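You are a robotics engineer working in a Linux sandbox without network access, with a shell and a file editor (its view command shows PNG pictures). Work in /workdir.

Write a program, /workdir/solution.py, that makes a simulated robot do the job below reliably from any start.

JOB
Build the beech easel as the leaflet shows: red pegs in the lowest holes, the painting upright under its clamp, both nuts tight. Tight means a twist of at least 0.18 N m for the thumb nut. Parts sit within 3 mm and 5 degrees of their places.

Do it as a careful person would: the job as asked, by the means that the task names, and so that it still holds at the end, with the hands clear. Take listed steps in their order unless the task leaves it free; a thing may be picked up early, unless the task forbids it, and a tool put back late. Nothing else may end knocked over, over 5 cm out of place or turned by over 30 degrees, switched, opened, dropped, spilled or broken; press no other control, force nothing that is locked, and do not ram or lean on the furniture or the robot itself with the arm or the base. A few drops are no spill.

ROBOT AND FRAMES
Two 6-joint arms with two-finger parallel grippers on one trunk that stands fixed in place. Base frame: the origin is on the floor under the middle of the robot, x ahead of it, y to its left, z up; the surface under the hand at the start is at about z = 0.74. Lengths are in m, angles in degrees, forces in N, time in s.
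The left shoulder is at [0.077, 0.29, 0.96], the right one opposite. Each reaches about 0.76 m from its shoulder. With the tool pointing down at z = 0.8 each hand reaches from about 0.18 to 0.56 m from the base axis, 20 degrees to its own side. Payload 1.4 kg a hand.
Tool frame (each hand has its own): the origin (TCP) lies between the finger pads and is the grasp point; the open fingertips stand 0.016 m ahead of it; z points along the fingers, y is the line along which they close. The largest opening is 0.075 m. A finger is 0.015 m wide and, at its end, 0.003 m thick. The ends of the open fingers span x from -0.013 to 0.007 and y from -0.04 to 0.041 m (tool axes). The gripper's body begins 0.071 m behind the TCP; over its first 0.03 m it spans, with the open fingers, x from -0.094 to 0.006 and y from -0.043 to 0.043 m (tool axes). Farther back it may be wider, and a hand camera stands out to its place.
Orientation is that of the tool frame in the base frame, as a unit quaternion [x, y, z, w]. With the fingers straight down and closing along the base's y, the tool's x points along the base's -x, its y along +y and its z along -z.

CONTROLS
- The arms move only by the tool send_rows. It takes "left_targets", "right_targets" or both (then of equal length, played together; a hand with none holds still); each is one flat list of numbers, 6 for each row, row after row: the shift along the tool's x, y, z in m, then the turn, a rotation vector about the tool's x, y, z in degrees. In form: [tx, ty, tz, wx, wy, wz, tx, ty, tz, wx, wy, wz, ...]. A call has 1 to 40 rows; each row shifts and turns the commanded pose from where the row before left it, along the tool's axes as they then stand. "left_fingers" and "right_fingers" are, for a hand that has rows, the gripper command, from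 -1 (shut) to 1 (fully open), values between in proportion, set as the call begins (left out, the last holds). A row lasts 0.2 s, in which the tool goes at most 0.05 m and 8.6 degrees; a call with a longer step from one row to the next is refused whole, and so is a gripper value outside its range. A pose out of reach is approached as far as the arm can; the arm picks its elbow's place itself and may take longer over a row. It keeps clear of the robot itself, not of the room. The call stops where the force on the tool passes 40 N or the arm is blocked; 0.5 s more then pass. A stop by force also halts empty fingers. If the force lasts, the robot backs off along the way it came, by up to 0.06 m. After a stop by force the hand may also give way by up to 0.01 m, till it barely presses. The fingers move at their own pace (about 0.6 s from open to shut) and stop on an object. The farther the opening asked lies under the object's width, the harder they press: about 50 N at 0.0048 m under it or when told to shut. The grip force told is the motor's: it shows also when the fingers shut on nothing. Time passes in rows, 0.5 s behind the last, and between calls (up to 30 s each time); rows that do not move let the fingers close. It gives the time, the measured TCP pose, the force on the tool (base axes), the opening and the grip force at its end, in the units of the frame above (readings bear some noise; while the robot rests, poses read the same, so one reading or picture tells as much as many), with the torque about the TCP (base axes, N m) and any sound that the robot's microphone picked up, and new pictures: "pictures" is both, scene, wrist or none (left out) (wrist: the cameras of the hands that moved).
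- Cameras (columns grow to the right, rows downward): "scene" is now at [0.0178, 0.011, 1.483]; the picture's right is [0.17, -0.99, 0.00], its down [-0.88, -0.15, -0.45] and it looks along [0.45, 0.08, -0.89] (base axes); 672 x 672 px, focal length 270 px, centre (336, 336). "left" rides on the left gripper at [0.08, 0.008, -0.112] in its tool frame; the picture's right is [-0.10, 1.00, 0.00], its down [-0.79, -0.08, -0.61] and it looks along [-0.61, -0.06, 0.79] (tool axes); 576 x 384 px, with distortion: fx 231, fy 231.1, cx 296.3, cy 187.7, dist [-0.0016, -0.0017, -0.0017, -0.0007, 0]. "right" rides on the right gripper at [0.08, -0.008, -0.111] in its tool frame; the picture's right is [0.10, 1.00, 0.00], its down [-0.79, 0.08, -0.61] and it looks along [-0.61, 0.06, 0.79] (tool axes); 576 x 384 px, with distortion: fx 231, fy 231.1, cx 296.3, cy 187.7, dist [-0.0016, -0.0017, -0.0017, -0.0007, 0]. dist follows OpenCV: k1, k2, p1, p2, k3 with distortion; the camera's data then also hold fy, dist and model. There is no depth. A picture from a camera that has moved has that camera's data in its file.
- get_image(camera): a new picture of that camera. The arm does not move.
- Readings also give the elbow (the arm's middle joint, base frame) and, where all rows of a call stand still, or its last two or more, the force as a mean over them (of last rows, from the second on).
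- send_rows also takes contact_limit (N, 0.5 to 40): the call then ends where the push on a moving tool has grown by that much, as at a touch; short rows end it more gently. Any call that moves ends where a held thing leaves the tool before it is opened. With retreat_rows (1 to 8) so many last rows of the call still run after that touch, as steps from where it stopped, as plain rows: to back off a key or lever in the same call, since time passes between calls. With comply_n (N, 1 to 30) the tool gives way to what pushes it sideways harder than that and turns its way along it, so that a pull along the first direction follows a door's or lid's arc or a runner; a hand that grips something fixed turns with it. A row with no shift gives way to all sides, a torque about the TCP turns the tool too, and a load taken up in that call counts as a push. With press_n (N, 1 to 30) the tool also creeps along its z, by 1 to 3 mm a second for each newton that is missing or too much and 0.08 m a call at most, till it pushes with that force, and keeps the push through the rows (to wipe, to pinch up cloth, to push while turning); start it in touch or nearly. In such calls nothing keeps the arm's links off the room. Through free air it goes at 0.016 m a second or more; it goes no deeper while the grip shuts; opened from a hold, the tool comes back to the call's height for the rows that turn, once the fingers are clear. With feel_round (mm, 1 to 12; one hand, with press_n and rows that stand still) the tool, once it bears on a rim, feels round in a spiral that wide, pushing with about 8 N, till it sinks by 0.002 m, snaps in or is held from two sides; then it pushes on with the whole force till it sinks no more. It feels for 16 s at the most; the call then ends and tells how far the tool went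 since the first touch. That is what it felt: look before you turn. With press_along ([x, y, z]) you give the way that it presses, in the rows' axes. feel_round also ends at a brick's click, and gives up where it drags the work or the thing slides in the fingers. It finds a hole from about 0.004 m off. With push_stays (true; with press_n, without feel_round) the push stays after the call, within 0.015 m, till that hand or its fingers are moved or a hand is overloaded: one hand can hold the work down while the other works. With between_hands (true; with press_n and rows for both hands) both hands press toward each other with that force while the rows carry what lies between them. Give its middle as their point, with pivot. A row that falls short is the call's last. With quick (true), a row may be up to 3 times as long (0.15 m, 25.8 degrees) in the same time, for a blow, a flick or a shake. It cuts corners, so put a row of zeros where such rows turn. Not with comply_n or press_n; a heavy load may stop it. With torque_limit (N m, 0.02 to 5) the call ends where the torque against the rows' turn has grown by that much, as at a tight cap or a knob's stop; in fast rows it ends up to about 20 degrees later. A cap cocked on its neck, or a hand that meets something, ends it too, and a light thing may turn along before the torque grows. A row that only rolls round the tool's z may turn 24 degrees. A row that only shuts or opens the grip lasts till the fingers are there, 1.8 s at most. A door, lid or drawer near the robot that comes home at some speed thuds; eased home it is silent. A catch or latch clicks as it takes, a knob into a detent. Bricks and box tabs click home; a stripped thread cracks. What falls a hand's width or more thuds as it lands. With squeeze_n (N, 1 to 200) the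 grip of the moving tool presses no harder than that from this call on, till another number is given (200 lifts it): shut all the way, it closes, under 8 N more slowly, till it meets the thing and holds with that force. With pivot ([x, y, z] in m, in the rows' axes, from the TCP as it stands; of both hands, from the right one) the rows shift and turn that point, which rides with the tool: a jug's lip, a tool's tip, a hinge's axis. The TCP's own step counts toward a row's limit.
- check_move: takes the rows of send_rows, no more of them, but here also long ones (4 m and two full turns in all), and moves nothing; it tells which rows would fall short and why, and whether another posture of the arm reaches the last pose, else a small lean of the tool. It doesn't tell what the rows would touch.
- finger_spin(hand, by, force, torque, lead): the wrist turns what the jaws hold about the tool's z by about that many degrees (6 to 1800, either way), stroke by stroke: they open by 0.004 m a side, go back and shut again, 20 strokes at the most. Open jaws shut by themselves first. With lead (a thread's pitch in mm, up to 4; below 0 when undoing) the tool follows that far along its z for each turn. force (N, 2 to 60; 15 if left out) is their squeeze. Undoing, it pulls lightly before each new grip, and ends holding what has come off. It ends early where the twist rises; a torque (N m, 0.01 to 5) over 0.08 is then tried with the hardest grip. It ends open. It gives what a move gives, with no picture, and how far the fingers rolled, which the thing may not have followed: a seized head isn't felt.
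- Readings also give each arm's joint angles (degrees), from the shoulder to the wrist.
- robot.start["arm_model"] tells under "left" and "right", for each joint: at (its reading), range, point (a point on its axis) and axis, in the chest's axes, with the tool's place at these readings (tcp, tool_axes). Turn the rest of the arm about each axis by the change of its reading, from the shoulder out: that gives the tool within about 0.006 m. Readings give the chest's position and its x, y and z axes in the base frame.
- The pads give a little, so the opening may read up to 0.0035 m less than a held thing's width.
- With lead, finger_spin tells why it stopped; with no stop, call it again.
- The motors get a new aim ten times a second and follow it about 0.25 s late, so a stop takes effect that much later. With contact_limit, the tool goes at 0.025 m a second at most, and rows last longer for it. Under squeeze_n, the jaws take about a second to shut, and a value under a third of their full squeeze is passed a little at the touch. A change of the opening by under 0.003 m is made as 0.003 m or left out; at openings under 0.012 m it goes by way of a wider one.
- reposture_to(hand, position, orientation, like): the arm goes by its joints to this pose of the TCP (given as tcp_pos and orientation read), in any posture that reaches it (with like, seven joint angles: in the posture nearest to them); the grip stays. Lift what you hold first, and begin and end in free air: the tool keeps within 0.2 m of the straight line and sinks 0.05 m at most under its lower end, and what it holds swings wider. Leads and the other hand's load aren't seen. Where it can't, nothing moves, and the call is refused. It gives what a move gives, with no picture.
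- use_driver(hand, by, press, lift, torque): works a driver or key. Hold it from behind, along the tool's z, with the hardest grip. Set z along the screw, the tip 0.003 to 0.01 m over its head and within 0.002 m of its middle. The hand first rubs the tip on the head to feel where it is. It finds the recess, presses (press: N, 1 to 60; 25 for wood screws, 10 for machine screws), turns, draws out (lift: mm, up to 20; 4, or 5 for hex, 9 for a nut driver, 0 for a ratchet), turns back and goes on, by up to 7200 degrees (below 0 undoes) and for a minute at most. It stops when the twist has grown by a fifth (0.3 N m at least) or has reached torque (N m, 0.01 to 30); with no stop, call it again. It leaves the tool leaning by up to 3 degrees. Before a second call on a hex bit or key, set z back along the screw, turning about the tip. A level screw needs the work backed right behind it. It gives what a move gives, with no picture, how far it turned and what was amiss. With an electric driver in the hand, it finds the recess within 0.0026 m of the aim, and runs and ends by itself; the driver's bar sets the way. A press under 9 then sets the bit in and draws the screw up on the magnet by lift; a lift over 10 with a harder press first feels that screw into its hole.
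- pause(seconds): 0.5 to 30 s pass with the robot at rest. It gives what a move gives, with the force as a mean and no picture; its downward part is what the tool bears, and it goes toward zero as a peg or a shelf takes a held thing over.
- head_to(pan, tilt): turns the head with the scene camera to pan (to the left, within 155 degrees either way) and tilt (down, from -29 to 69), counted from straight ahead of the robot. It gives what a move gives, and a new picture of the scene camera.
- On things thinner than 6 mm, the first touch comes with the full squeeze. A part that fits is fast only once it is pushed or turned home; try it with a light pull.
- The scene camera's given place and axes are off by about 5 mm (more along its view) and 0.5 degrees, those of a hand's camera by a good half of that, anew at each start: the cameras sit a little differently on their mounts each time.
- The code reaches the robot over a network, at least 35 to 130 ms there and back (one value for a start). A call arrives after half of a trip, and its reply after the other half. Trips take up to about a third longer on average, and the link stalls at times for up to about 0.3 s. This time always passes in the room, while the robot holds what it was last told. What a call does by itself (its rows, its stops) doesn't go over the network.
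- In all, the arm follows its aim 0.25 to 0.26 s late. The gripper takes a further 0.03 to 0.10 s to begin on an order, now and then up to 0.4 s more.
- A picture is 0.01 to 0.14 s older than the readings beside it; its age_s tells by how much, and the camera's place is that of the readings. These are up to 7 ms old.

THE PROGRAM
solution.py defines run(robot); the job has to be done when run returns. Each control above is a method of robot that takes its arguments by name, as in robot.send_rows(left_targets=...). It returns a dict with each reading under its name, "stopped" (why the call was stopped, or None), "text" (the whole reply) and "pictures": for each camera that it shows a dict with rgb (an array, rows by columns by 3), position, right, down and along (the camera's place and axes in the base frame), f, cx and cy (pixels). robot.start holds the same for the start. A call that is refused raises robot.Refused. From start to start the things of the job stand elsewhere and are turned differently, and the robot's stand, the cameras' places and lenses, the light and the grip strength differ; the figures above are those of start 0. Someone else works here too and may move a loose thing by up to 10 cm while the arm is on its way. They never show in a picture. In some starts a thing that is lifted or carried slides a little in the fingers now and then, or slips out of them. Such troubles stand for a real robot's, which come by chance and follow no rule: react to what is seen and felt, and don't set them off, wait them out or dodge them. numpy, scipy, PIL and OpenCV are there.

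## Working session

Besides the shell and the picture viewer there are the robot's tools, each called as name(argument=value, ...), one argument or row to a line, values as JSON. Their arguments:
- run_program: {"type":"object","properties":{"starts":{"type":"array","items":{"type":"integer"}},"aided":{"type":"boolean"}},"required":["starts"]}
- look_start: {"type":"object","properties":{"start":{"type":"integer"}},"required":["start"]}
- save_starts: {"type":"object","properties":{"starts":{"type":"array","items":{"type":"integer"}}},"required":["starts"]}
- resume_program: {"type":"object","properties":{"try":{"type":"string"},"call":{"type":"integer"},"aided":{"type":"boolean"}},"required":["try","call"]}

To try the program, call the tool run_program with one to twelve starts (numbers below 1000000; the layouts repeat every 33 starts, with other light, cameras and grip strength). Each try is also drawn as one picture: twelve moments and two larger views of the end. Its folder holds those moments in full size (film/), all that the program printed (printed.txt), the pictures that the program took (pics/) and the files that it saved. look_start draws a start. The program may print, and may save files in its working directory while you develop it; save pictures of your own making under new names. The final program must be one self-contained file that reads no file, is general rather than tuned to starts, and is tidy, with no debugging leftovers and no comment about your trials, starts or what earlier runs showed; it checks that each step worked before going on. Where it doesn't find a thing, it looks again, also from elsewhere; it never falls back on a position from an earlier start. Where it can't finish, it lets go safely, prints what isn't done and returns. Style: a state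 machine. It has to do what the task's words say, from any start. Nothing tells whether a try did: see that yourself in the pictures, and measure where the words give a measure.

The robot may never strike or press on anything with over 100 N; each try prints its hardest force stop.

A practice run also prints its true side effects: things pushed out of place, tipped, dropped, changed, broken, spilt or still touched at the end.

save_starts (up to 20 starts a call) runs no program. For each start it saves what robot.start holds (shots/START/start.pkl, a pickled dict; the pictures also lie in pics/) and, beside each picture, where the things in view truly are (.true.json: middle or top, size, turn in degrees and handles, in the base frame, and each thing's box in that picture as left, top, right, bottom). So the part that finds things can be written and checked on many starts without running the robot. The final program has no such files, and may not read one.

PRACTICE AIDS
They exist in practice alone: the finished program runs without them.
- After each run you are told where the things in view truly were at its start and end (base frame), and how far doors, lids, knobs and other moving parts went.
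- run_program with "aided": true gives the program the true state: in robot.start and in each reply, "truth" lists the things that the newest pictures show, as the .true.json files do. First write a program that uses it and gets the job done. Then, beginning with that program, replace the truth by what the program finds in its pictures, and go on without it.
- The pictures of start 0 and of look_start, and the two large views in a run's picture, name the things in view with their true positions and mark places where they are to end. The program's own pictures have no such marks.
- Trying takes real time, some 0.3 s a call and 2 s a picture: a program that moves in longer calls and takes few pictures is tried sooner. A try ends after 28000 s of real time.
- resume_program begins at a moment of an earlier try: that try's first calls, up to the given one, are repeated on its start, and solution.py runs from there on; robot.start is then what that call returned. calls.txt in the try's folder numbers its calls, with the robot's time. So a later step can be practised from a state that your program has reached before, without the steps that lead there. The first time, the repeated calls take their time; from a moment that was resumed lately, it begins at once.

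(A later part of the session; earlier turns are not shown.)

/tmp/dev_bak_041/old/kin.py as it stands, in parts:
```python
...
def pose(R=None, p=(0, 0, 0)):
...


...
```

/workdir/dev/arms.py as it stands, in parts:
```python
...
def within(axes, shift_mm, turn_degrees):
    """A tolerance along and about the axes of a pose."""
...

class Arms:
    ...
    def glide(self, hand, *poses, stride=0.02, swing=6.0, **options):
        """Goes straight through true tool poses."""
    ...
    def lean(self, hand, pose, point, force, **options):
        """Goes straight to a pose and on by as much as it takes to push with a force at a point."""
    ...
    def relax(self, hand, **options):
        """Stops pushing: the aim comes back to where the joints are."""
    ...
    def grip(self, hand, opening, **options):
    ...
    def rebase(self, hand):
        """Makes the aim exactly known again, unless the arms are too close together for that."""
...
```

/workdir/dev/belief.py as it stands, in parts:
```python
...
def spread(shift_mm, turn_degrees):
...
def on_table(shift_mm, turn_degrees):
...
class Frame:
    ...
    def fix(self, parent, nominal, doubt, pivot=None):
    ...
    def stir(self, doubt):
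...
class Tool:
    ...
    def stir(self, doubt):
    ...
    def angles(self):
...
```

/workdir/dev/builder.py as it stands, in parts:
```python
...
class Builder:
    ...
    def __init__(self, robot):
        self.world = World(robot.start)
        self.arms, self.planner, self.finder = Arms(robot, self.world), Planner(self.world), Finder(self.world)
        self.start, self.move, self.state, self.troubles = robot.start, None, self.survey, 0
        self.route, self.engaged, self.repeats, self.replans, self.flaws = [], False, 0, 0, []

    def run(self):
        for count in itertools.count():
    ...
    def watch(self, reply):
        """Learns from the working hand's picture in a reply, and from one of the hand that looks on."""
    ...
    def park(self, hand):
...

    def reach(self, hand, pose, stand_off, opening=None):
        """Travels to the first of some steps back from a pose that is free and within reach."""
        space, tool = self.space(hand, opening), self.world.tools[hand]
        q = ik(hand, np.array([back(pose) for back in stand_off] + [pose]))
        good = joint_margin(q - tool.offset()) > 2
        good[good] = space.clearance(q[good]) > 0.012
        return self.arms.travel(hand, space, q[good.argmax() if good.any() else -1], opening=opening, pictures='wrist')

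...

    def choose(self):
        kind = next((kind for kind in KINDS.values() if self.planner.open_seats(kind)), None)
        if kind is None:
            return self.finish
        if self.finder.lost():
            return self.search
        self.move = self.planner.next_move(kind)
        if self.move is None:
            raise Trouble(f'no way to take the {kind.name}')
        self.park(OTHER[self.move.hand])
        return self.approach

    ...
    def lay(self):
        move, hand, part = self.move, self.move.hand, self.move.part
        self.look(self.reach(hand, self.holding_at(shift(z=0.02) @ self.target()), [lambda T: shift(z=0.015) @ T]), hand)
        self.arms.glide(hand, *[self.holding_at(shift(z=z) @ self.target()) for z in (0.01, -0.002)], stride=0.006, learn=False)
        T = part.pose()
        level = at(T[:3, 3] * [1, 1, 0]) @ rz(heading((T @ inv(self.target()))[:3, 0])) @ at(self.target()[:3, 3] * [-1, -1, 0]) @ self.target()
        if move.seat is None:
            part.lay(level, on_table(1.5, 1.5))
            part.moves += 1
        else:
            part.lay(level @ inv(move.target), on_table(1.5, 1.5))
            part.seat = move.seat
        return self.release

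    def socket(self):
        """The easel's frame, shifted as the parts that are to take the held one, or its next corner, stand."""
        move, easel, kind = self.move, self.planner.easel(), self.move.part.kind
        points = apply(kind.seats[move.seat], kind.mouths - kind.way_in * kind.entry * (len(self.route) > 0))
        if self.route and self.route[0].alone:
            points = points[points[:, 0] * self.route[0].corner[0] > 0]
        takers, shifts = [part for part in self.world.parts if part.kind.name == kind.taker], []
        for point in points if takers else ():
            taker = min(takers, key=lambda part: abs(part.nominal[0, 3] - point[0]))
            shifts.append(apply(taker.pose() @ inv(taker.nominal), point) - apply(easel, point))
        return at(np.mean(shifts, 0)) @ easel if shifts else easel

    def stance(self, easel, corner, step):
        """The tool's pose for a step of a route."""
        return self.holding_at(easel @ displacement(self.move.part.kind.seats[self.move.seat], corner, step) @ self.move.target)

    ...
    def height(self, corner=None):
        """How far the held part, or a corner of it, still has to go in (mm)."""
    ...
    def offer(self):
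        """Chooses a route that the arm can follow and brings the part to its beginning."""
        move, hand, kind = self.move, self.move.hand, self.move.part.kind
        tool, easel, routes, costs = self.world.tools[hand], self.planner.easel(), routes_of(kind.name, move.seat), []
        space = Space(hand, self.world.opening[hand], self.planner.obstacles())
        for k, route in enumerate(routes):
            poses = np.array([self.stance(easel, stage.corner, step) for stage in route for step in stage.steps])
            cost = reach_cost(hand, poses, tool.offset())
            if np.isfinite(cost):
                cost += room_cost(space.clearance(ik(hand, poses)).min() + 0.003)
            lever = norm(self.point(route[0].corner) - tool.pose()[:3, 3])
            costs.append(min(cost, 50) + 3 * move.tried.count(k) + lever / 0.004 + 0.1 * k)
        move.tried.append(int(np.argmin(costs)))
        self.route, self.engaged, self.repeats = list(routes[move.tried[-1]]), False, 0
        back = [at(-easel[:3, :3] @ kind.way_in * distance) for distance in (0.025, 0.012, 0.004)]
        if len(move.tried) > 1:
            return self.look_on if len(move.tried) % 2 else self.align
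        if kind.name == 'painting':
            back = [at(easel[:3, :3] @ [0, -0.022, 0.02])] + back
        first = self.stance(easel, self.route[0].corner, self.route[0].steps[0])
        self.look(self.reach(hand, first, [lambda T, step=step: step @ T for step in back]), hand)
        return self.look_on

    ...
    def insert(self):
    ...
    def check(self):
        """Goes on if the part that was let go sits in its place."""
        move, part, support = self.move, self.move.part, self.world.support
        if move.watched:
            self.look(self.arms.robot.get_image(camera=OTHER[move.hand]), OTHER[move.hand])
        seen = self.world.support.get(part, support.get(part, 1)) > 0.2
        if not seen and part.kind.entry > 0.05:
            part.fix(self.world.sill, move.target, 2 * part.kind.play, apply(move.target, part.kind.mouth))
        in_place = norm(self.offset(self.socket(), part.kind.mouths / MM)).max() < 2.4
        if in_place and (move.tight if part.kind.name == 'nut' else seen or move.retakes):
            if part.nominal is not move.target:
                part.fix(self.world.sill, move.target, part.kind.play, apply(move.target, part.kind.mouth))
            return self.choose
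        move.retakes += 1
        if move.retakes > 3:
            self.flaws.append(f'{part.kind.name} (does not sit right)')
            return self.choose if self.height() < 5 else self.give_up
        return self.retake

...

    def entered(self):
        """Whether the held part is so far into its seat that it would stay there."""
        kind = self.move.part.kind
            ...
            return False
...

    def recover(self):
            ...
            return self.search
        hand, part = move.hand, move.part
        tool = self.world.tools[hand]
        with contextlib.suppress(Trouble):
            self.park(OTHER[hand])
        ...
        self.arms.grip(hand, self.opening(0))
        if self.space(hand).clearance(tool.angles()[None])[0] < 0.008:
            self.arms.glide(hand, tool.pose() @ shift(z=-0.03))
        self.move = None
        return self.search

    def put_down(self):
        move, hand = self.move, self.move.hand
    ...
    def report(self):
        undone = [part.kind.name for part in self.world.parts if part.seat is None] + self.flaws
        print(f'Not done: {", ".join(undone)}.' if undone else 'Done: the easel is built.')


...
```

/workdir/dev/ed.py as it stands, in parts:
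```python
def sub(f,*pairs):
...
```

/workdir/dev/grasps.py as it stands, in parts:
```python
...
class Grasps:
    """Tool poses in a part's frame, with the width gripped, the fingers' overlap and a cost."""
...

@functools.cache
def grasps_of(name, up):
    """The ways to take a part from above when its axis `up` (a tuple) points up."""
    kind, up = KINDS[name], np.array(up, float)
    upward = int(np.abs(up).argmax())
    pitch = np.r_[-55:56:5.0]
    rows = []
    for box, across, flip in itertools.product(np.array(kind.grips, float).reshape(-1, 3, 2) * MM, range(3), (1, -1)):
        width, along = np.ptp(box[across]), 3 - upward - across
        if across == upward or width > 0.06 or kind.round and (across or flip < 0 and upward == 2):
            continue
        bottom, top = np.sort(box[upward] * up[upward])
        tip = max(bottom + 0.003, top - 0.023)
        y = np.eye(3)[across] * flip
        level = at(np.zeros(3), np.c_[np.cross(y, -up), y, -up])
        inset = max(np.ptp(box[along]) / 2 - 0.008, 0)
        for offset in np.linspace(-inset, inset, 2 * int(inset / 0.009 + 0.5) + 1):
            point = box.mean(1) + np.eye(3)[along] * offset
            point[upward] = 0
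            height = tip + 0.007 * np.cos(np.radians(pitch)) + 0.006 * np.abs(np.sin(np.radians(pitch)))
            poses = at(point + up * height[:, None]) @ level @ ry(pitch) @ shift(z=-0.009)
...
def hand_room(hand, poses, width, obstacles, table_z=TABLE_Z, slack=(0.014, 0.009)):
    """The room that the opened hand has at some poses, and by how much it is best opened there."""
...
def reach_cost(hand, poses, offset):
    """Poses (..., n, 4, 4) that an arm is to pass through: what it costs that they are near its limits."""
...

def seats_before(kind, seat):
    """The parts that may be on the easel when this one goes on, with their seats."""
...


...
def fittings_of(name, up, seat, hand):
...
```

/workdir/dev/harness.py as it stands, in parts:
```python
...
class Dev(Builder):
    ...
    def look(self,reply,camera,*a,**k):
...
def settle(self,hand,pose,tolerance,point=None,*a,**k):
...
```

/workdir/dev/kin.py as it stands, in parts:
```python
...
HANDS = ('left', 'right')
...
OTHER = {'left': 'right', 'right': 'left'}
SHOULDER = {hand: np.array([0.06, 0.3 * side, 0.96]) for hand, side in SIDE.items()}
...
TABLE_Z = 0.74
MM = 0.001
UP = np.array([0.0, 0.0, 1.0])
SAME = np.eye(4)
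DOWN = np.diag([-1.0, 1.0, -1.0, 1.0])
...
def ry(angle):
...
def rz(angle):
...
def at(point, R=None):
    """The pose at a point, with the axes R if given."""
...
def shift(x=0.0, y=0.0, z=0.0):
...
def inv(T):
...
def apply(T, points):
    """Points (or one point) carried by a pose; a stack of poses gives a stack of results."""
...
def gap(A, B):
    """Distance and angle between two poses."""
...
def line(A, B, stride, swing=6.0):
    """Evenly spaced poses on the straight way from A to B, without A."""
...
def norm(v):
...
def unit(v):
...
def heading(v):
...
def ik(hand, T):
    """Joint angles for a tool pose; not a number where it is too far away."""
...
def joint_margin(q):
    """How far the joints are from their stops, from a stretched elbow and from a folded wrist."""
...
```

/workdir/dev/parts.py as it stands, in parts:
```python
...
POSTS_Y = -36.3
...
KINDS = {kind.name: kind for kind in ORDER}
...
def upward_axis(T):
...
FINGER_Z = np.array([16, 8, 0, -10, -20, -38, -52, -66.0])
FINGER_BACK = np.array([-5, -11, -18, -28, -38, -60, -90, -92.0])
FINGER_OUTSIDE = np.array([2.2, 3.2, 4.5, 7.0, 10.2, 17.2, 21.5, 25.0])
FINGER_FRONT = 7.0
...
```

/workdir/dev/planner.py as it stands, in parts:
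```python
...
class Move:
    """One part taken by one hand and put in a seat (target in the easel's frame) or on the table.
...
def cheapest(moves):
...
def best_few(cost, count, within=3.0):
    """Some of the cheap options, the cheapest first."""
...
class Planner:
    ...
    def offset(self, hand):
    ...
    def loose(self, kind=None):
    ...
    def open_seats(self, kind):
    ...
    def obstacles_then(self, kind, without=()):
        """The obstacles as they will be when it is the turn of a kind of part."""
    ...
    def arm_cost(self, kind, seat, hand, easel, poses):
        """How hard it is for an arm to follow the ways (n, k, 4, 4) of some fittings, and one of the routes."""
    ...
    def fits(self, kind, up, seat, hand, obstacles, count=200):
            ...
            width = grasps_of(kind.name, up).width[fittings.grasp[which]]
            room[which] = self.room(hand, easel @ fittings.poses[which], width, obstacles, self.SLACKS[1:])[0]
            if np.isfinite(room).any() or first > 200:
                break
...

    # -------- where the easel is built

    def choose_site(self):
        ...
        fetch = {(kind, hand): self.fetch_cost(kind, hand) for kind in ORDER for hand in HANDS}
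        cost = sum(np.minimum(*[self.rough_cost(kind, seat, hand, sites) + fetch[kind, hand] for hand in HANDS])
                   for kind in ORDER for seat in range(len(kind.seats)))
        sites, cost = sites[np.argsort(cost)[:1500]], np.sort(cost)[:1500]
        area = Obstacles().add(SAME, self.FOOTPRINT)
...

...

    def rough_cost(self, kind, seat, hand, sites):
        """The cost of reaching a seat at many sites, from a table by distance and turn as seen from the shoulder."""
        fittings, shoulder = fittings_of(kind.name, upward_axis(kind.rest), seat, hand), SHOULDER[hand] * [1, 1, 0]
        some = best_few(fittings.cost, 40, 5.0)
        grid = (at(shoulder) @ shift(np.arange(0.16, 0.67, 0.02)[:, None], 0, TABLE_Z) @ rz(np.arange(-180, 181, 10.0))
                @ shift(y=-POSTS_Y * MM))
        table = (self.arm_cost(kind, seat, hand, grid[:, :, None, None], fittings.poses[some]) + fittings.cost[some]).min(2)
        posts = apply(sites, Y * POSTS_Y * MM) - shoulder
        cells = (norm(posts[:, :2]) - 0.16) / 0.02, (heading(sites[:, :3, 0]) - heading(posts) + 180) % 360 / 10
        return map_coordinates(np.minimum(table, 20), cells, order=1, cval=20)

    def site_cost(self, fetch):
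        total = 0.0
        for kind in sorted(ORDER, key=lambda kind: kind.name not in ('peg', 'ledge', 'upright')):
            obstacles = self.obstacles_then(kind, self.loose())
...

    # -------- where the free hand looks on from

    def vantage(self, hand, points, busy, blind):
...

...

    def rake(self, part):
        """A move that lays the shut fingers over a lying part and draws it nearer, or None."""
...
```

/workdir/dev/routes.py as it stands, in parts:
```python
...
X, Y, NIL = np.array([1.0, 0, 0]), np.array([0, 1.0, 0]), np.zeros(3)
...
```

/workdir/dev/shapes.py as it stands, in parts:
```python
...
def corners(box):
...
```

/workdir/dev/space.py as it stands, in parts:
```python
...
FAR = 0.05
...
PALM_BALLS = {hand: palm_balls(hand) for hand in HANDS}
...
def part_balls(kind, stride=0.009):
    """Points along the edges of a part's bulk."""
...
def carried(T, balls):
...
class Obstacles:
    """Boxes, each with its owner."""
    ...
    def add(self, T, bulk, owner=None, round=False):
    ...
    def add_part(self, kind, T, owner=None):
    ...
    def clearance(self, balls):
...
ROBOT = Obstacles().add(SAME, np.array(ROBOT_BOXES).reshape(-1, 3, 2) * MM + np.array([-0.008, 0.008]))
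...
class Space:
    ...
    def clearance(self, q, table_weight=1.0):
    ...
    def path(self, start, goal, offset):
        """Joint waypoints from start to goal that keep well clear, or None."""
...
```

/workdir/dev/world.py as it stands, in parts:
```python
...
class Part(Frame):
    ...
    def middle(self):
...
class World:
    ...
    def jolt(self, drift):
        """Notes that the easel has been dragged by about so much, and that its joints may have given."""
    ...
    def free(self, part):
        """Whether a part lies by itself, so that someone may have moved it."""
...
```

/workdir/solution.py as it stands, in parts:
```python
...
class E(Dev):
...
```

```bash
cd /workdir/dev; cat belief.py; cat view.py
```

```text
# ---------------------------------------------------------------- what is known, and how well
# One Kalman filter holds the errors of the joint readings, the cameras' mounts and the parts' poses.

def spread(shift_mm, turn_degrees):
    return np.r_[np.ones(3) * shift_mm * MM, np.radians(np.ones(3) * turn_degrees)]


def on_table(shift_mm, turn_degrees):
    return spread((shift_mm, shift_mm, 0.05), (0.05, 0.05, turn_degrees))


class Belief:
    def __init__(self):
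        self.mean, self.covariance = np.zeros(0), np.zeros((0, 0))

    def grow(self, n):
        self.mean, self.covariance = np.pad(self.mean, (0, n)), np.pad(self.covariance, (0, n))
        return np.arange(len(self.mean) - n, len(self.mean))

    def fade(self, slots, keep, noise):
        """Keeps a share of what is known of some numbers and adds noise to them."""
        scale = np.ones(len(self.mean))
        scale[slots] = keep
        self.mean = self.mean * scale
        self.covariance = self.covariance * np.outer(scale, scale)
        self.covariance[slots, slots] += np.square(noise)

    def root(self):
        values, vectors = np.linalg.eigh(self.covariance)
        return vectors * np.sqrt(np.maximum(values, 0))


class Frame:
    """A pose within a parent frame (or in the base frame), uncertain by a twist about a pivot."""

    def __init__(self, belief):
        self.belief, self.slots = belief, belief.grow(6)
        self.parent, self.nominal, self.pivot, self.spread = None, SAME, np.zeros(3), np.zeros(6)

    def fix(self, parent, nominal, doubt, pivot=None):
        self.parent, self.nominal, self.spread = parent, nominal, doubt
        self.pivot = nominal[:3, 3] if pivot is None else pivot
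        self.belief.fade(self.slots, 0, doubt)
        return self

    def stir(self, doubt):
        self.belief.fade(self.slots, 1, doubt)

    def local(self):
        return about(self.pivot, twisted(self.belief.mean[self.slots])) @ self.nominal

    def pose(self):
        return self.parent.pose() @ self.local() if self.parent else self.local()

    def jacobian(self):
        """How each number of the state moves this frame, as twists about the base's origin."""
        J = self.parent.jacobian() if self.parent else np.zeros((6, len(self.belief.mean)))
        T = self.parent.pose() if self.parent else SAME
        axes, pivot = T[:3, :3], apply(T, self.pivot + self.belief.mean[self.slots[:3]])
        J[:, self.slots] = np.block([[axes, np.cross(pivot, axes.T).T], [np.zeros((3, 3)), axes]])
        return J


class Tool:
    """A hand's true frame: its joint readings are off by a steady part and by one that changes as it moves."""
    STEADY = np.radians([1.7, 1.8, 1.8, 1.8, 1.8, 1.8])
    CHANGING = np.radians([0.25, 0.25, 0.3, 0.35, 0.35, 0.4])

    def __init__(self, belief, hand, readings):
        self.belief, self.hand, self.readings = belief, hand, readings
        self.steady, self.changing = belief.grow(6), belief.grow(6)
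        belief.fade(self.steady, 0, self.STEADY)
        belief.fade(self.changing, 0, self.CHANGING)

    def moved(self, readings):
        keep = math.exp(-max(norm(readings - self.readings) - 0.1, 0) / 25)
        self.belief.fade(self.changing, keep, self.CHANGING * math.sqrt(1 - keep * keep))
        self.readings = readings

    def play(self):
        return 0.6 * self.STEADY

    def stir(self, doubt):
        self.belief.fade(self.steady, 1, doubt)

    def offset(self):
        return np.degrees(self.belief.mean[self.steady] + self.belief.mean[self.changing])

    def angles(self):
        return self.readings + self.offset()

    def pose(self):
        return fk(self.hand, self.angles())

    def jacobian(self):
        J = np.zeros((6, len(self.belief.mean)))
        J[:, self.steady] = J[:, self.changing] = joint_twists(self.hand, self.angles())
        return J


class Fit:
    """Moves the state so that the edges of some things fall on the edges in a picture.

    The scenery is a function that gives all things as (shape, pose, frame); the chosen frames are fitted.
    """

    def __init__(self, picture, camera, scenery, chosen):
        self.picture, self.camera, self.scenery, self.chosen = picture, camera, scenery, chosen
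        self.belief = belief = camera.belief
        prior, root = belief.mean, belief.root()
        self.step, self.information, doubt = np.zeros(len(prior)), np.eye(len(prior)), None
        for _ in range(6):
            edges, rows = self.edges(7.0 if doubt is None or doubt > 3 else 4.0)
            if len(rows) < 5:
                break
            rows = rows @ root
            now = float(np.percentile(norm(rows), 85))
            doubt = now if doubt is None else min(now, doubt)
            moved = self.improve(edges, rows, doubt, doubt / now)
            belief.mean = prior + root @ self.step
            if doubt < 1.0 and moved < 0.6:
                break
            doubt = max(doubt / 3, min(moved / 4, doubt * 0.9))
        self.mean, self.covariance = belief.mean, root @ np.linalg.solve(self.information, root.T)
        self.seen, self.support = self.judge()
        belief.mean = prior

    def edges(self, spacing):
        things = self.scenery()
        wanted = [k for k, thing in enumerate(things) if thing[2] in self.chosen]
        edges = Edges(self.picture, self.camera.pose(), [thing[:2] for thing in things], wanted, spacing)
        self.owners = [thing[2] for thing in things]
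        rows, own = np.zeros((len(edges.point), len(self.belief.mean))), self.camera.jacobian()
        for k in np.unique(edges.thing):
            its = edges.thing == k
            gain = edges.gain[its]
            rows[its] = np.c_[gain, np.cross(edges.point[its], gain)] @ (things[k][2].jacobian() - own)
        return edges, rows

    def improve(self, edges, rows, doubt, share):
        """One round: a sampled search where the doubt (pixels) is large, then weighted least squares."""
        reach, width = int(np.clip(3 * doubt + 3, 4, 48)), float(np.clip(doubt / 3, 0.9, 5.0))
        edges.search(reach)
        change = self.sample(edges, rows, reach, width, share) if doubt > 1.5 else np.zeros(len(self.step))
        _, edge, count = np.unique(edges.edge, return_inverse=True, return_counts=True)
        bias = 0.15 ** 2 + (0.12 * MM * norm(edges.gain)) ** 2
        for width in (width * 1.3, width, width, width):
            found, sure = edges.match(rows @ change, width)
            weight = sure / ((0.45 * width) ** 2 + count[edge] * (bias + (0.25 * (width - 0.9)) ** 2))
            self.information = np.eye(len(change)) + (rows.T * weight) @ rows
            change = np.linalg.solve(self.information, (rows.T * weight) @ found - self.step)
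        self.step = self.step + change
        return float(np.percentile(np.abs(rows @ change), 90))

    def sample(self, edges, rows, reach, width, share):
        values, vectors = np.linalg.eigh(rows.T @ rows / len(rows))
        modes = vectors[:, -int(np.clip((np.sqrt(np.abs(values)) * share > 0.25 * width).sum(), 1, 6)):]
        moves = (rows @ modes)[::len(rows) // 500 + 1].astype(np.float32)
        grid = np.arange(-2 * reach, 2 * reach + 1) / 2
        like = (edges.score[..., None] * np.exp(-0.5 * ((edges.place[..., None] - grid) / width) ** 2)).max(1)
        like = like[::len(rows) // 500 + 1]
        random = np.random.default_rng(0)
        mean, covariance = np.zeros(modes.shape[1]), np.eye(modes.shape[1]) * share ** 2 * 1.3
        for _ in range(4):
            tried = np.vstack([mean, random.multivariate_normal(mean, covariance, 700)]).astype(np.float32)
            index = np.clip(np.rint(2 * tried @ moves.T).astype(int) + 2 * reach, 0, 4 * reach)
            score = like[np.arange(len(like)), index].mean(1) - 0.004 * ((tried + self.step @ modes) ** 2).sum(1)
            best = tried[np.argsort(-score)[:20]]
            mean, covariance = best[0], np.atleast_2d(np.cov(best.T)) * 1.2 + 1e-9 * np.eye(len(mean))
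        return modes @ mean

    def judge(self):
        """For each chosen frame: how many edge points should show, and what share of them does."""
        edges, _ = self.edges(4.0)
        sure = edges.search(3).match(np.zeros(len(edges.point)), 1.0)[1]
        seen, support = {}, {}
        for frame in self.chosen:
            its = np.isin(edges.thing, [k for k, owner in enumerate(self.owners) if owner is frame])
            seen[frame] = float(edges.plain[its].sum())
            support[frame] = float(sure[its] @ edges.plain[its] / (seen[frame] + 1e-9))
        self.final = edges
        return seen, support

    def total(self):
        return sum(self.support[frame] * self.seen[frame] for frame in self.chosen)

    def surprise(self):
        return float(self.step @ self.step)

    def accept(self):
        self.belief.mean, self.belief.covariance = self.mean, self.covariance

import os; os.environ['MODS']=' '.join(m for m in 'head kin shapes parts eye belief space world finder grasps routes planner arms builder dbg harness'.split() if os.path.exists(f'/workdir/dev/{m}.py'))
from lib import *
from crop import sheet
import sys
_R={}
def RUN(r):
    if r not in _R: _R[r]=load(r)
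    return _R[r]
def looked(r,n,k=0):
    n,cam,st,pic,truth=[l for l in RUN(r)['looks'] if l[0]==n][k]
    return thaw(st),cam,unpack(pic),truth
def mark(r,n): return thaw([v for k,v in RUN(r)['marks'].items() if k[0]==n][-1])
def show(r,n,z=2,box=None,k=0,raw=False):
    b,cam,pic,truth=looked(r,n,k); w=b.world; P=Picture(pic)
    if raw:
        x0,y0,x1,y1=box or (0,0,P.width,P.height)
        return cv2.resize((255*(P.rgb[y0:y1,x0:x1,::-1]/255)**0.8).astype(np.uint8),None,fx=z,fy=z,interpolation=cv2.INTER_CUBIC)
    w.look(P,cam); w.belief.covariance=w.belief.covariance*1e-6; f=w.fit(P,cam,[p for p in w.parts if p.found]); return overlay(f,z,box)
if __name__=='__main__':
    r=sys.argv[1]; raw='raw' in sys.argv; ns=[int(a) for a in sys.argv[2:] if a.isdigit()]
    zoom='zoom' in sys.argv
    sheet([show(r,n,*( (3,(180,60,420,260)) if zoom else (1.4 if len(ns)>1 else 2,None)),raw=raw) for n in ns],min(len(ns),2))
```

```bash
cd /workdir/dev; cat harness.py; cat kin.py | sed -n 1,75p; grep -n "def corners" -A6 shapes.py
```

```text
import pickle,copyreg,os,time,zlib,traceback,base64,io
np.set_printoptions(precision=2,suppress=True,linewidth=200)
def _kind(n): return KINDS[n]
class _P(pickle.Pickler):
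    def persistent_id(s,o):
        if isinstance(o,Kind): return ('k',o.name)
        if isinstance(o,Proxy): return ('r',)
        if isinstance(o,dict) and 'pictures' in o: return ('n',None)
        if isinstance(o,type) and globals().get(o.__name__) is o: return ('c',o.__name__)
        if type(o).__name__=='method': return ('m',o.__name__)
    def reducer_override(s,o):
        t=type(o)
        if globals().get(t.__name__) is t and not isinstance(o,type) and t.__module__==Kind.__module__ and hasattr(o,'__dict__'):
            return object.__new__,(t,),o.__dict__
        return NotImplemented
class _U(pickle.Unpickler):
    robot=None
    def persistent_load(s,p):
        return KINDS[p[1]] if p[0]=='k' else s.robot if p[0]=='r' else globals().get(p[1],Dev) if p[0]=='c' else p[1]
def freeze(b):
    f=io.BytesIO(); _P(f).dump(b); return zlib.compress(f.getvalue(),1)
def thaw(data,robot=None):
    u=_U(io.BytesIO(zlib.decompress(data))); u.robot=robot; b=u.load()
    if isinstance(getattr(b,'state',None),str): b.state=getattr(b,b.state,b.state)
    return b
def pack(p):
    p=dict(p); p['rgb']=cv2.imencode('.png',np.ascontiguousarray(p['rgb'][:,:,:3]))[1]; return p
def unpack(p):
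    p=dict(p); p['rgb']=cv2.imdecode(p['rgb'],1); return p
WALL={}
class Proxy:
    def __init__(s,robot,n=0): s.r,s.n,s.start,s.Refused,s.log,s.last,s.truth=robot,n,robot.start,robot.Refused,[],robot.start,robot.start.get('truth')
    def __getattr__(s,name):
        def f(**kw):
            s.n+=1; t0=time.time()
            try: r=getattr(s.r,name)(**kw); k='pic' if r.get('pictures') else 'call'; WALL[k]=WALL.get(k,0)+time.time()-t0
            except s.Refused as e:
                print('  REFUSED',name,e); raise
            if 'time_s' in r and 'left_wrist_force' in r: s.last=r
            if r.get('truth'): s.truth=r['truth']
            s.log.append((s.n,name,kw,{k:v for k,v in r.items() if k!='pictures'}))
            x=extra(r)
            if x: print('  #%d'%s.n,x)
            return r
        return f
def extra(r):
    return ' | '.join(l for l in r['text'].split('\n') if l and not l.startswith(('stops so far','time_s','left_','right_','left joints','right joints','chest','head pan','picture','truth','taken')))[:600]
def vec(t): return '%s mm %s deg'%((t[:3]*1000).round(1),np.degrees(t[3:]).round(1))
def truth_errors(w,truth):
    out=[]
    for p in w.parts:
        c=[t for t in truth if NAME.get(t['name'])==p.kind.name]
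        if p.found and c:
            t=min(c,key=lambda t:norm(p.middle()-t['centre'])); d=(p.middle()-t['centre'])*1000
            out.append((p,d,t))
    return out
def rel_err(w,p,truth):
    E={q:t for q,d,t in truth_errors(w,truth)}
    if p not in E or w.sill not in E: return None
    S=w.sill.pose(); d=(E[w.sill]['yaw']-heading(S[:3,0])+90)%180-90; d=np.sign(d)*max(abs(d)-0.5,0)
    true=(np.array(E[p]['centre'])-E[w.sill]['centre'])@(S@rz(d))[:3,:3]
    return ((p.middle()-w.sill.middle())@S[:3,:3]-true)*1000
class Dev(Builder):
    STOP=None; TROUBLES=99; MAXCALLS=900; MAXTIME=1200
    def run(self):
        import sys
        R=self.arms.robot; n0,t0=R.n,time.time(); steps=0; OUT[:]=[open('log.stream','wb')]; screen=sys.stdout; sys.stdout=open('out.txt','w')
        try:
            while self.state:
                m=self.move
                print('#%d %.0fs %s %s'%(R.n,R.last['time_s'],self.state.__name__,'' if m is None or self.state.__name__=='choose' else '%s %s seat %s'%(m.part.kind.name,m.hand,m.seat)))
                keep('marks',(R.n,self.state.__name__),freeze(self)); steps+=1
                if self.STOP and self.STOP(): break
                if R.n-n0>self.MAXCALLS or time.time()-t0>self.MAXTIME or steps>self.MOST_STEPS: print('CAP'); break
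                self.step()
                if self.troubles>self.TROUBLES: break
        except Exception: traceback.print_exc(file=__import__('sys').stdout)
        print('WALL %.0f cpu %.0f'%(time.time()-t0,time.process_time()),{k:int(v) for k,v in WALL.items()})
        try: self.verdict()
        except Exception: traceback.print_exc(file=__import__('sys').stdout)
        for l in R.log: keep('log',None,l)
        OUT[0].close(); sys.stdout.close(); sys.stdout=screen
        print(*[l[:300] for l in open('out.txt').read().split('\n') if l.startswith(('Trouble','VERDICT','WALL','CAP','Done','Not done','Traceback'))][-8:],sep='\n')
    def step(self):
        f=self.state
        def g():
            self.state=f
            try: return f()
            except Trouble: raise
            except Exception: traceback.print_exc(file=__import__('sys').stdout); raise
        self.state=g; super().step()
    def look(self,reply,camera,*a,**k):
        R=self.arms.robot
        if KEEP: keep('looks',None,(R.n,camera,freeze(self),pack(reply['pictures'][camera]),reply.get('truth')))
        pic=super().look(reply,camera,*a,**k); m=self.move; s=LAST[0]
        e=''
        if m and reply.get('truth'):
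            E={p:d for p,d,t in truth_errors(self.world,reply['truth'])}; w=self.world
            if m.part in E and w.sill in E and w.sill.seat is not None and m.part is not w.sill: e='err %s sill %s'%(rel_err(w,m.part,reply['truth']).round(1),E[w.sill].round(0))
        print('  %s#%d'%('look' if not m or camera==m.hand else 'eye2',R.n),' '.join('%s:%.2f'%(p.kind.name[:4],v) for p,v in s.items() if v<0.4 or m and p is m.part),e)
        return pic
    def tell(self,r,late):
        h=self.move.hand; t=r[h+'_wrist_torque'][2]
        if not late or t>0.12: print('   turn #%d h=%.1f turned %.0f late %d T %.2f F %s'%(self.arms.robot.n,self.height(),self.move.turned,late,t,r[h+'_wrist_force']))
    def verdict(self):
        R=self.arms.robot; T=R.get_image(camera='scene').get('truth')
        if not T: return
        S=[t for t in T if t['name']=='easel sill']
        if not S or self.world.sill.seat is None: return
        yaw=S[0]['yaw']; yaw+=180*(math.cos(math.radians(yaw-heading(self.world.sill.pose()[:3,0])))<0)
        E=at(np.array(S[0]['centre'])*[1,1,0]+UP*TABLE_Z)@rz(yaw); out=[]
        for t in T:
            k=KINDS.get(NAME.get(t['name']))
            if k is None or k.name=='sill': continue
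            d=min((apply(inv(E),t['centre'])-apply(s,k.shape.middle) for s in k.seats),key=norm)*1000
            if norm(d)<40: out.append('%s %s%s'%(k.name[:4],','.join('%.0f'%v for v in d).replace('-0','0'),' t%d'%t['tilt'] if 1<t.get('tilt',0)<40 else ''))
        print('VERDICT',' | '.join(out))
    def note(self,easel,corner,step):
        m=self.move; R=self.arms.robot; t=np.degrees(Rotation.from_matrix((inv(easel)@m.part.pose()@inv(m.target))[:3,:3]).as_rotvec())
        f=lambda v:' '.join('%.1f'%x for x in v).replace('.0','')
        print('   #%d r%d'%(R.n,m.tried[-1]),(f(step.offset)+' / '+f(step.tilt)) if step else 'SEEN h=%.1f'%self.height(),' at',f(self.offset(easel,corner)),'/',f(t),' F',' '.join('%.0f'%x for x in easel[:3,:3].T@R.last[m.hand+'_wrist_force']))
_settle=Arms.settle
def settle(self,hand,pose,tolerance,point=None,*a,**k):
    t=self.world.tools[hand]; p=pose[:3,3] if point is None else point; out=[]; f=self.follow
    def err(): return (tolerance@twist(SAME,inv(at(p))@pose@inv(t.pose())@at(p)))
    out.append(err()); n=self.robot.n
    def g(*a,**kk): r=f(*a,**kk); out.append(err()); return r
    self.follow=g
    try: r=_settle(self,hand,pose,tolerance,point,*a,**k)
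    finally: del self.follow
    if point is None: print('  settle',' '.join('%.1f'%norm(e) for e in out),out[-1].round(1))
    return r
Arms.settle=settle
_wipe=Arms.wipe
def wipe(self,hand,way,point,press,along,arrived):
    t=self.world.tools[hand]; P=inv(t.pose())@at(point); out=[]
    def note():
        d=((t.pose()@P)[:3,3]-point)*1000; F=np.array(self.robot.last[hand+'_wrist_force']); out.append('%.1f,%.1f(%.0f,%.0f)'%(d@along,d[2],-F@along,F[2]))
    def arr(): note(); return arrived()
    _wipe(self,hand,way,point,press,along,arr); note(); print('      wipe',' '.join(out))
Arms.wipe=wipe
OUT=[]; KEEP=True
def keep(kind,key,value): pickle.dump((kind,key,value),OUT[0])
def load(r):
    d=f'/workdir/runs/{r}/'
    if os.path.exists(d+'log.pkl'): return pickle.load(open(d+'log.pkl','rb'))
    out=dict(marks={},looks=[],log=[]); f=open(d+'log.stream','rb')
    while f.peek(1):
        kind,key,value=pickle.load(f)
        if key is None: out[kind].append(value)
        else: out[kind][key]=value
    return out
_wl=World.look
def wlook(self,picture,camera):
    s=_wl(self,picture,camera); LAST[:]=[s]; return s
World.look=wlook; LAST=[{}]
_find=Finder.find
def find(self,picture,camera):
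    lost=self.lost(); r=_find(self,picture,camera)
    print('  find',camera,' '.join('%s%s'%(p.kind.name[:4],':%.2f%s'%(p.quality,'' if len(lost)>6 else '@%s up%s'%(p.middle()[:2],np.array(upward_axis(p.pose()),int))) if p.found else ':LOST') for p in lost))
    return r
Finder.find=find
RESUME=None
def launch(robot,cls):
    if RESUME:
        n,data=RESUME; b=thaw(base64.b64decode(data),Proxy(robot,n)); b.__class__=cls; b.state=getattr(b,b.state.__name__)
        b.troubles=0; b.__dict__.setdefault('route',[])
        if not hasattr(b,'finder'):
            b.finder=Finder(b.world); b.world.table=np.minimum(np.minimum(MAP[...,0]-0.245,0.7-MAP[...,0]),0.56-np.abs(MAP[...,1]))
        for k,v in getattr(cls,'NEW',{}).items(): b.__dict__.setdefault(k,v)
    else: b=cls(Proxy(robot))
    b.run()

# ---------------------------------------------------------------- poses and kinematics
# Lengths are in metres and angles in degrees. A pose is a 4x4 matrix, or a stack of them.
# A twist is a shift (m) and a turn (rad).

HANDS = ('left', 'right')
SIDE = {'left': 1.0, 'right': -1.0}
OTHER = {'left': 'right', 'right': 'left'}
SHOULDER = {hand: np.array([0.06, 0.3 * side, 0.96]) for hand, side in SIDE.items()}
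LIMITS = np.array([[-148, 173], [-88, 118], [24, 175], [-88, 88], [2, 178], [-118, 118]], float)
UPPER_ARM, FOREARM, FOREARM_BEND = 0.264, math.hypot(0.06, 0.245), math.atan2(0.06, 0.245)
TABLE_Z = 0.74
MM = 0.001
UP = np.array([0.0, 0.0, 1.0])
SAME = np.eye(4)
DOWN = np.diag([-1.0, 1.0, -1.0, 1.0])


def rotation(axis, angle):
    angle = np.radians(angle)
    T = np.zeros(np.shape(angle) + (4, 4))
    i, j = (axis + 1) % 3, (axis + 2) % 3
    T[..., axis, axis] = T[..., 3, 3] = 1
    T[..., i, i] = T[..., j, j] = np.cos(angle)
    T[..., j, i] = np.sin(angle)
    T[..., i, j] = -T[..., j, i]
    return T


def rx(angle):
    return rotation(0, angle)


def ry(angle):
    return rotation(1, angle)


def rz(angle):
    return rotation(2, angle)


def at(point, R=None):
    """The pose at a point, with the axes R if given."""
    T = np.zeros(np.shape(point)[:-1] + (4, 4)) + SAME
    T[..., :3, 3] = point
    if R is not None:
        T[..., :3, :3] = R
    return T


def shift(x=0.0, y=0.0, z=0.0):
    return at(np.stack(np.broadcast_arrays(x, y, z), -1))


def inv(T):
    R = np.swapaxes(T[..., :3, :3], -1, -2)
    return at(-(R @ T[..., :3, 3:])[..., 0], R)


def apply(T, points):
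    """Points (or one point) carried by a pose; a stack of poses gives a stack of results."""
    points = np.asarray(points, float)
    origin = T[..., :3, 3] if points.ndim == 1 else T[..., None, :3, 3]
    return points @ np.swapaxes(T[..., :3, :3], -1, -2) + origin


def twisted(step):
    return at(step[:3], cv2.Rodrigues(np.array(step[3:], float))[0])


def twist(A, B):
    """The step from pose A to pose B in A's axes."""
    D = inv(A) @ B
    return np.concatenate([D[..., :3, 3], Rotation.from_matrix(D[..., :3, :3]).as_rotvec()], -1)

137:def corners(box):
138-    return list(itertools.product(box[0:2], box[2:4], box[4:6]))
139-
```

```bash
cd /workdir/dev; mkdir -p bak044 && cp *.py bak044/ ; cat > /tmp/e1.py <<'EOF'
import sys; sys.path.insert(0,'/workdir/dev')
from ed import sub
sub('grasps.py','''def seats_before(kind, seat):''','''def body_cost(hand, poses):
    """The cost of working close to the robot's own body."""
    return np.square(np.maximum(0.035 - ROBOT.clearance(carried(poses, PALM_BALLS[hand])), 0) / 0.01)


def seats_before(kind, seat):''')
open('/workdir/dev/grasps.py','a').write('''
@functools.cache
def pokes_of(seat, hand):
    """Ways (easel's frame) that bring the shut fingertips under the ledge to the head of a peg, and their costs."""
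    peg, obstacles = KINDS['peg'], Obstacles()
    for kind in ORDER:
        for T in np.delete(kind.seats, [seat] * (kind is peg), 0):
            obstacles.add_part(kind, T)
    azimuth, pitch, roll = [a.ravel() for a in np.meshgrid(np.r_[-50:51:10.0], np.r_[10:41:5.0], np.r_[0:360:15.0])]
    tools = rz(90 + azimuth) @ ry(pitch - 90) @ DOWN @ rz(roll)
    tips = apply(tools, corners((FINGER_BACK[0], FINGER_FRONT, -FINGER_OUTSIDE[0], FINGER_OUTSIDE[0], FINGER_Z[0], FINGER_Z[0])))
    touch = (tips * np.exp(tips[..., 1:2])).sum(1) / np.exp(tips[..., 1:2]).sum(1)
    touch[:, 1] = tips[..., 1].max(1)
    home = at(apply(peg.seats[seat], (np.array([0, -16, -3]) - touch) * MM)) @ tools
    room = np.minimum(*[hand_room(hand, shift(y=y) @ home, np.zeros(len(home)), obstacles, 0.0, (0.0,))[0] for y in (-0.015, 0)])
    steep = np.degrees(np.arcsin(unit(apply(tools, (0.08, 0, -0.128)))[:, 2]))
    cost = np.square(np.maximum(0.005 - room, 0) / 0.002) + np.square(np.maximum(steep - 40, 0) / 10) + np.square(azimuth / 60)
    return np.stack([shift(y=-0.025) @ home, home], 1)[room > 0.0015], cost[room > 0.0015]

''')
sub('planner.py','''            room[which] = self.room(hand, easel @ fittings.poses[which], width, obstacles, self.SLACKS[1:])[0]
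''','''            ways = easel @ fittings.poses[which]
            room[which] = self.room(hand, ways, width, obstacles, self.SLACKS[1:])[0] + body_cost(hand, ways[:, 2])
''','''    # -------- where the easel is built
''','''    def pokes(self, seat, hand, obstacles):
        """The tool's poses (easel's frame) in which an arm can push a peg home where the easel is, with their costs."""
        ways, cost = pokes_of(seat, hand)
        cost = cost + reach_cost(hand, self.easel() @ ways, self.offset(hand))
        some = np.argsort(cost)[:min(200, np.isfinite(cost).sum())]
        if not len(some):
            return ways[:1, 1], np.full(1, np.inf)
        before = self.easel() @ ways[some, :1]
        room = self.room(hand, before, np.zeros(len(some)), obstacles, np.zeros(1))[0]
        return ways[some, 1], cost[some] + room + body_cost(hand, before[:, 0])

    # -------- where the easel is built
''','''        cost = sum(np.minimum(*[self.rough_cost(kind, seat, hand, sites) + fetch[kind, hand] for hand in HANDS])
                   for kind in ORDER for seat in range(len(kind.seats)))
''','''        cost = sum(np.minimum(*[self.rough_fit(kind, seat, hand, sites) + fetch[kind, hand] for hand in HANDS])
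                   for kind in ORDER for seat in range(len(kind.seats)))
        cost += sum(np.minimum(*[self.rough_poke(seat, hand, sites) for hand in HANDS]) for seat in (0, 1))
''','''    def rough_cost(self, kind, seat, hand, sites):
        """The cost of reaching a seat at many sites, from a table by distance and turn as seen from the shoulder."""
        fittings, shoulder = fittings_of(kind.name, upward_axis(kind.rest), seat, hand), SHOULDER[hand] * [1, 1, 0]
        some = best_few(fittings.cost, 40, 5.0)
        grid =''','''    def rough_fit(self, kind, seat, hand, sites):
        fittings = fittings_of(kind.name, upward_axis(kind.rest), seat, hand)
        some = best_few(fittings.cost, 40, 5.0)
        return self.tabled(hand, sites, lambda easel: self.arm_cost(kind, seat, hand, easel, fittings.poses[some]) + fittings.cost[some])

    def rough_poke(self, seat, hand, sites):
        ways, cost = pokes_of(seat, hand)
        some = best_few(cost, 150, 4.0)
        return self.tabled(hand, sites, lambda easel: reach_cost(hand, easel @ ways[some], self.offset(hand)) + cost[some])

    @staticmethod
    def tabled(hand, sites, costs):
        """The least of some costs at many sites and close by, from a table by distance and turn as seen from the shoulder."""
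        shoulder = SHOULDER[hand] * [1, 1, 0]
        grid =''','''        table = (self.arm_cost(kind, seat, hand, grid[:, :, None, None], fittings.poses[some]) + fittings.cost[some]).min(2)
        posts = apply(sites, Y * POSTS_Y * MM) - shoulder
        cells = (norm(posts[:, :2]) - 0.16) / 0.02, (heading(sites[:, :3, 0]) - heading(posts) + 180) % 360 / 10
        return map_coordinates(np.minimum(table, 20), cells, order=1, cval=20)
''','''        table, posts = np.minimum(costs(grid[:, :, None, None]).min(2), 20), apply(sites, Y * POSTS_Y * MM) - shoulder
        row, column = (norm(posts[:, :2]) - 0.16) / 0.02, (heading(sites[:, :3, 0]) - heading(posts) + 180) % 360 / 10
        near, here, far = [map_coordinates(table, (row + drift, column), order=1, cval=20) for drift in (-0.4, 0, 0.4)]
        return (here + np.maximum(near, far)) / 2
''','''        total = 0.0
        for kind in sorted(''','''        obstacles = self.obstacles_then(ORDER[-1], self.loose())
        total = sum(min(self.pokes(seat, hand, obstacles)[1].min() for hand in HANDS) for seat in (0, 1))
        for kind in sorted(''','''    # -------- where the free hand looks on from
''','''    def way_home(self, hand):
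        """The tool's pose that takes the easel, held by a part, back to its site; None if that is needless or not free."""
        now, area = self.world.tools[hand].pose(), Obstacles().add(self.site, self.FOOTPRINT)
        home = self.site @ inv(self.easel()) @ now
        room = min([FAR] + [area.clearance(carried(part.pose()[None], part_balls(part.kind)))[0] for part in self.loose()])
        drifted = (np.array(gap(self.site, self.easel())) > (0.008, 3)).any()
        return home if drifted and room > 0.012 and reach_cost(hand, line(now, home, 0.01), self.offset(hand)) < 8 else None

    # -------- where the free hand looks on from
''','''    def rake(self, part):''','''    def poke(self, peg):
        """A move that pushes a peg in its seat home with the shut fingers, or None."""
        seat, moves = peg.kind.seats[peg.seat], []
        for hand in HANDS:
            poses, cost = self.pokes(peg.seat, hand, self.obstacles([peg]))
            grasp = Grasps(inv(seat) @ poses[cost.argmin()], 0.0, 0.008, 0.0)
            moves += [Move(cost.min(), peg, hand, grasp, (0, 0), SAME, seat, peg.seat)] * int(cost.min() < np.inf)
        return cheapest(moves)

    def rake(self, part):''')
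sub('builder.py','''        self.route, self.engaged, self.repeats, self.replans, self.flaws = [], False, 0, 0, []
''','''        self.route, self.engaged, self.repeats, self.replans, self.flaws = [], False, 0, 0, []
        self.pokes_left = {}
''','''    def choose(self):
''','''    def choose(self):
        if any(self.pokes_left.values()):
            return self.tend
''','''                part.seat = move.seat
                return self.release
        return self.let_go
''','''                part.seat = move.seat
                return self.drag if part.kind.name == 'dipper rail' else self.release
        return self.let_go

    def drag(self):
        """Takes the base by its rail back to its site, if the fitting of its parts has pushed it off."""
        hand, sill = self.move.hand, self.world.sill
        tool = self.world.tools[hand]
        self.arms.relax(hand)
        for _ in range(2):
            home, held = self.planner.way_home(hand), inv(tool.pose()) @ sill.pose()
            if home is not None:
                reply = self.arms.glide(hand, home, stride=0.004, swing=1.5, learn=False, pictures='wrist')
                T = tool.pose() @ held
                sill.fix(None, shift(*T[:2, 3], TABLE_Z) @ rz(heading(T[:3, 0])), on_table(3, 2))
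                self.watch(reply)
        return self.release
''','''        back = [at(-easel[:3, :3] @ kind.way_in * distance) for distance in (0.025, 0.012, 0.004)]
''','''        droop = 0.4 * norm(move.part.middle() - tool.pose()[:3, 3])
        back = [at(-easel[:3, :3] @ kind.way_in * distance) for distance in (0.025 + droop, 0.025, 0.012, 0.004)]
''','''        move, part, support = self.move, self.move.part, self.world.support
''','''        move, part, support = self.move, self.move.part, self.world.support
        if part.kind.name in ('head rail', 'cup') or part.kind.name == 'nut' and self.planner.open_seats(part.kind):
            self.pokes_left = {peg: 3 for peg in self.world.parts if peg.kind.name == 'peg'}
''','''    def entered(self):''','''    def poking(self, back):
        """The tool's pose with the fingertips so far (mm) before the place of the peg's head."""
        return self.socket() @ shift(y=-back * MM) @ self.move.target @ self.move.grasp.poses

    def tend(self):
        """Work on the easel makes the loaded pegs creep out. This brings the shut fingers before one of them."""
        peg = next(peg for peg, left in self.pokes_left.items() if left)
        self.pokes_left[peg] -= 1
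        self.move, self.route = self.planner.poke(peg), []
        if self.move is None:
            return self.choose
        hand = self.move.hand
        self.park(OTHER[hand])
        peg.stir(spread((0, 4, 0), 0))
        self.arms.grip(hand, 0.0)
        self.look(self.reach(hand, self.poking(25), [lambda T: T @ shift(z=-0.02)]), hand)
        self.arms.rebase(hand)
        return self.poke

    def poke(self):
        """Pushes a peg home; how far the fingertips got tells whether it is."""
        move, hand, peg = self.move, self.move.hand, self.move.part
        tool, tip = self.world.tools[hand], FINGER_Z[0] * MM * UP
        back = max(self.height(), 0) + 5
        self.look(self.arms.glide(hand, self.poking(max(back, 14)), stride=0.004, swing=1.5, pictures='wrist'), hand)
        before, easel = self.poking(max(self.height(), 0) + 5), self.socket()
        self.arms.settle(hand, before, within(easel, (1, 1.5, 0.7), 2), apply(before, tip), tries=4)
        self.note_poke()
        push = easel[:3, 1] * (4.5 - self.pokes_left[peg])
        reply = self.arms.lean(hand, self.poking(0), apply(before, tip), push, pictures='wrist')
        peg.fix(self.world.sill, move.target, peg.kind.play + spread((0, 2, 0), 0))
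        self.world.jolt(NIL)
        self.look(reply, hand)
        short = (apply(self.poking(0), tip) - apply(tool.pose(), tip)) @ easel[:3, 1] / MM
        self.note_poke()
        self.arms.relax(hand)
        self.look(self.arms.glide(hand, self.poking(20), stride=0.004, pictures='wrist'), hand)
        if -3 < short < 1.5 and self.height() < 2:
            peg.fix(self.world.sill, move.target, peg.kind.play)
            del self.pokes_left[peg]
        return self.choose

    def note_poke(self):
        pass

    def entered(self):''','''        if self.space(hand).clearance(tool.angles()[None])[0] < 0.008:
            self.arms.glide(hand, tool.pose() @ shift(z=-0.03))
        self.move = None
        return self.search
''','''        self.move = None
        self.back_off(hand)
        return self.search
''','''        hand, part = move.hand, move.part
        tool = self.world.tools[hand]
        with contextlib.suppress(Trouble):''','''        hand, part = move.hand, move.part
        with contextlib.suppress(Trouble):''','''    def reach(self, hand, pose, stand_off, opening=None):''','''    def back_off(self, hand):
        """Takes a hand that is close to something a little way toward more room, backward if that will do."""
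        space, tool = self.space(hand), self.world.tools[hand]
        ways = unit(np.array([-tool.pose()[:3, 2] * back + aside for back in (1, 0) for aside in (UP, X, -X, Y, -Y)]) + 1e-6)
        poses = at(np.vstack([-tool.pose()[:3, 2], ways])[:, None] * np.array([[0.01], [0.02], [0.03]])) @ tool.pose()
        q = ik(hand, poses)
        good = np.nonzero((joint_margin(q - tool.offset()) > 0.7).all(1))[0]
        if len(good) and space.clearance(tool.angles()[None])[0] < 0.012:
            room = np.minimum(space.clearance(q[good].reshape(-1, 6)), 0.025).reshape(-1, 3).sum(1) + 0.01 * (good == 0)
            self.arms.glide(hand, poses[good[room.argmax()], -1], stride=0.01)

    def reach(self, hand, pose, stand_off, opening=None):''','''        undone = [part.kind.name for part in self.world.parts if part.seat is None] + self.flaws
''','''        undone = [part.kind.name for part in self.world.parts if part.seat is None] + self.flaws
        undone += ['peg (may not be pushed home)'] * len(self.pokes_left)
''')
sub('harness.py','''    def verdict(self):''','''    def note_poke(self):
        m=self.move; R=self.arms.robot; tip=FINGER_Z[0]*MM*UP; E=self.socket()
        print('   poke #%d tip'%R.n,((apply(self.world.tools[m.hand].pose(),tip)-apply(self.poking(0),tip))@E[:3,:3]/MM).round(1),'out %.1f'%self.height(),'F',(E[:3,:3].T@R.last[m.hand+'_wrist_force']).round(0))
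    def verdict(self):''')
EOF
python3 /tmp/e1.py; sed -n 75,155p kin.py | grep -n "^def " ; cat t_plan.py; cat ed.py
```

```text
3:def gap(A, B):
9:def line(A, B, stride, swing=6.0):
16:def about(point, T):
21:def norm(v):
25:def unit(v):
29:def heading(v):
33:def link_frames(hand, q):
47:def fk(hand, q):
51:def ik(hand, T):
68:def joint_twists(hand, q):
77:def joint_margin(q):
import os; os.environ['MODS']='head kin shapes parts eye belief space world grasps routes planner dbg'
from lib import *
import time,sys,lay,pickle
os.chdir('/workdir')
TAB=pickle.load(open('dev/tables.pkl','rb'))
def setup(s):
    st=pickle.load(open(f'shots/{s}/start.pkl','rb'))
    w=World(st); truth=lay.things(s); from_truth(w,truth)
    x0,x1,y0,y1=TAB[s]
    w.table=np.min([MAP[...,0]-x0,x0+0.68-MAP[...,0],MAP[...,1]-y0,y1-MAP[...,1]],0)
    lf=[t for t in truth if t['name']=='leaflet']
    c,yaw=(lf[0]['centre'],lf[0]['yaw']) if lf else ([max(x0+0.55,0.72),-0.06,0],-90)
    w.furniture.add(shift(c[0],c[1],TABLE_Z)@rz(yaw),np.array([[[-0.21,0.21],[-0.097,0.097],[0,0.09]],[[-0.21,0.21],[-0.045,0.097],[0.09,0.18]],[[-0.21,0.21],[0.007,0.097],[0.18,0.265]]]),'leaflet')
    for p in w.parts:
        if not p.found: p.lay(shift(0.3,-0.55)@resting(p.kind,upward_axis(p.kind.rest)),on_table(1,1))
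    return w
def dry(s,seed=None):
    w=setup(s); P=Planner(w); t=time.time(); rng=np.random.default_rng(seed)
    ok=P.choose_site(); ts=time.time()-t
    if not ok: print(s,'NO SITE'); return
    if seed is not None:
        for h in HANDS: w.belief.mean[w.tools[h].steady]=rng.normal(0,1,6)*np.radians([1.2,1.5,2,3,2,2])
    log=[]; T0=time.time()
    for kind in KINDS.values():
        n=0
        while P.open_seats(kind):
            t=time.time(); m=P.next_move(kind); dt=time.time()-t; n+=1
            if m is None or n>12:
                p=next(p for p in w.parts if p.kind is kind and p.loose()); seat=P.open_seats(kind)[0]
                log.append('FAIL %s%s'%(kind.name,p.middle()[:2].round(2)))
                p.fix(None,P.site@kind.seats[seat],on_table(1,1)); p.seat=seat; continue
            if m.seat is None: m.part.lay(m.target,on_table(1,1)); m.part.moves+=1; log.append('(%s%s%s)'%(m.part.kind.name[:2],m.hand[0].upper(),' rake' if m.raked else ' tw' if not m.part.kind.round and gap(m.swing,SAME)[1]>1 else ''))
            else:
                m.part.fix(None,P.easel()@m.target,on_table(1,1)); m.part.seat=m.seat; log.append('%s%s%.0f'%(kind.name[:2],m.hand[0].upper(),m.cost))
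                if kind.name=='sill': w.sill.fix(None,P.site,on_table(1,1))
                if kind.name=='foot' and seed is not None:
                    D=about(w.sill.middle(),rz(rng.normal(0,1.5)))@shift(*rng.normal(0,0.005,2))
                    for p in w.parts:
                        if p.seat is not None: p.fix(None,D@p.pose(),on_table(1,1))
            if dt>8: log[-1]+='[%.0fs]'%dt
    print(s,'site',P.site[:2,3].round(2),heading(P.site[:3,1]).round(),'%.0f+%.0fs'%(ts,time.time()-T0),len(log),' '.join(log),flush=True)
if __name__=='__main__':
    for s in sys.argv[1:]: dry(*map(int,s.split(':')))
def sub(f,*pairs):
    s=open(f).read()
    for a,b in zip(pairs[::2],pairs[1::2]):
        assert s.count(a)==1,(f,s.count(a),a)
        s=s.replace(a,b)
    open(f,'w').write(s)
```

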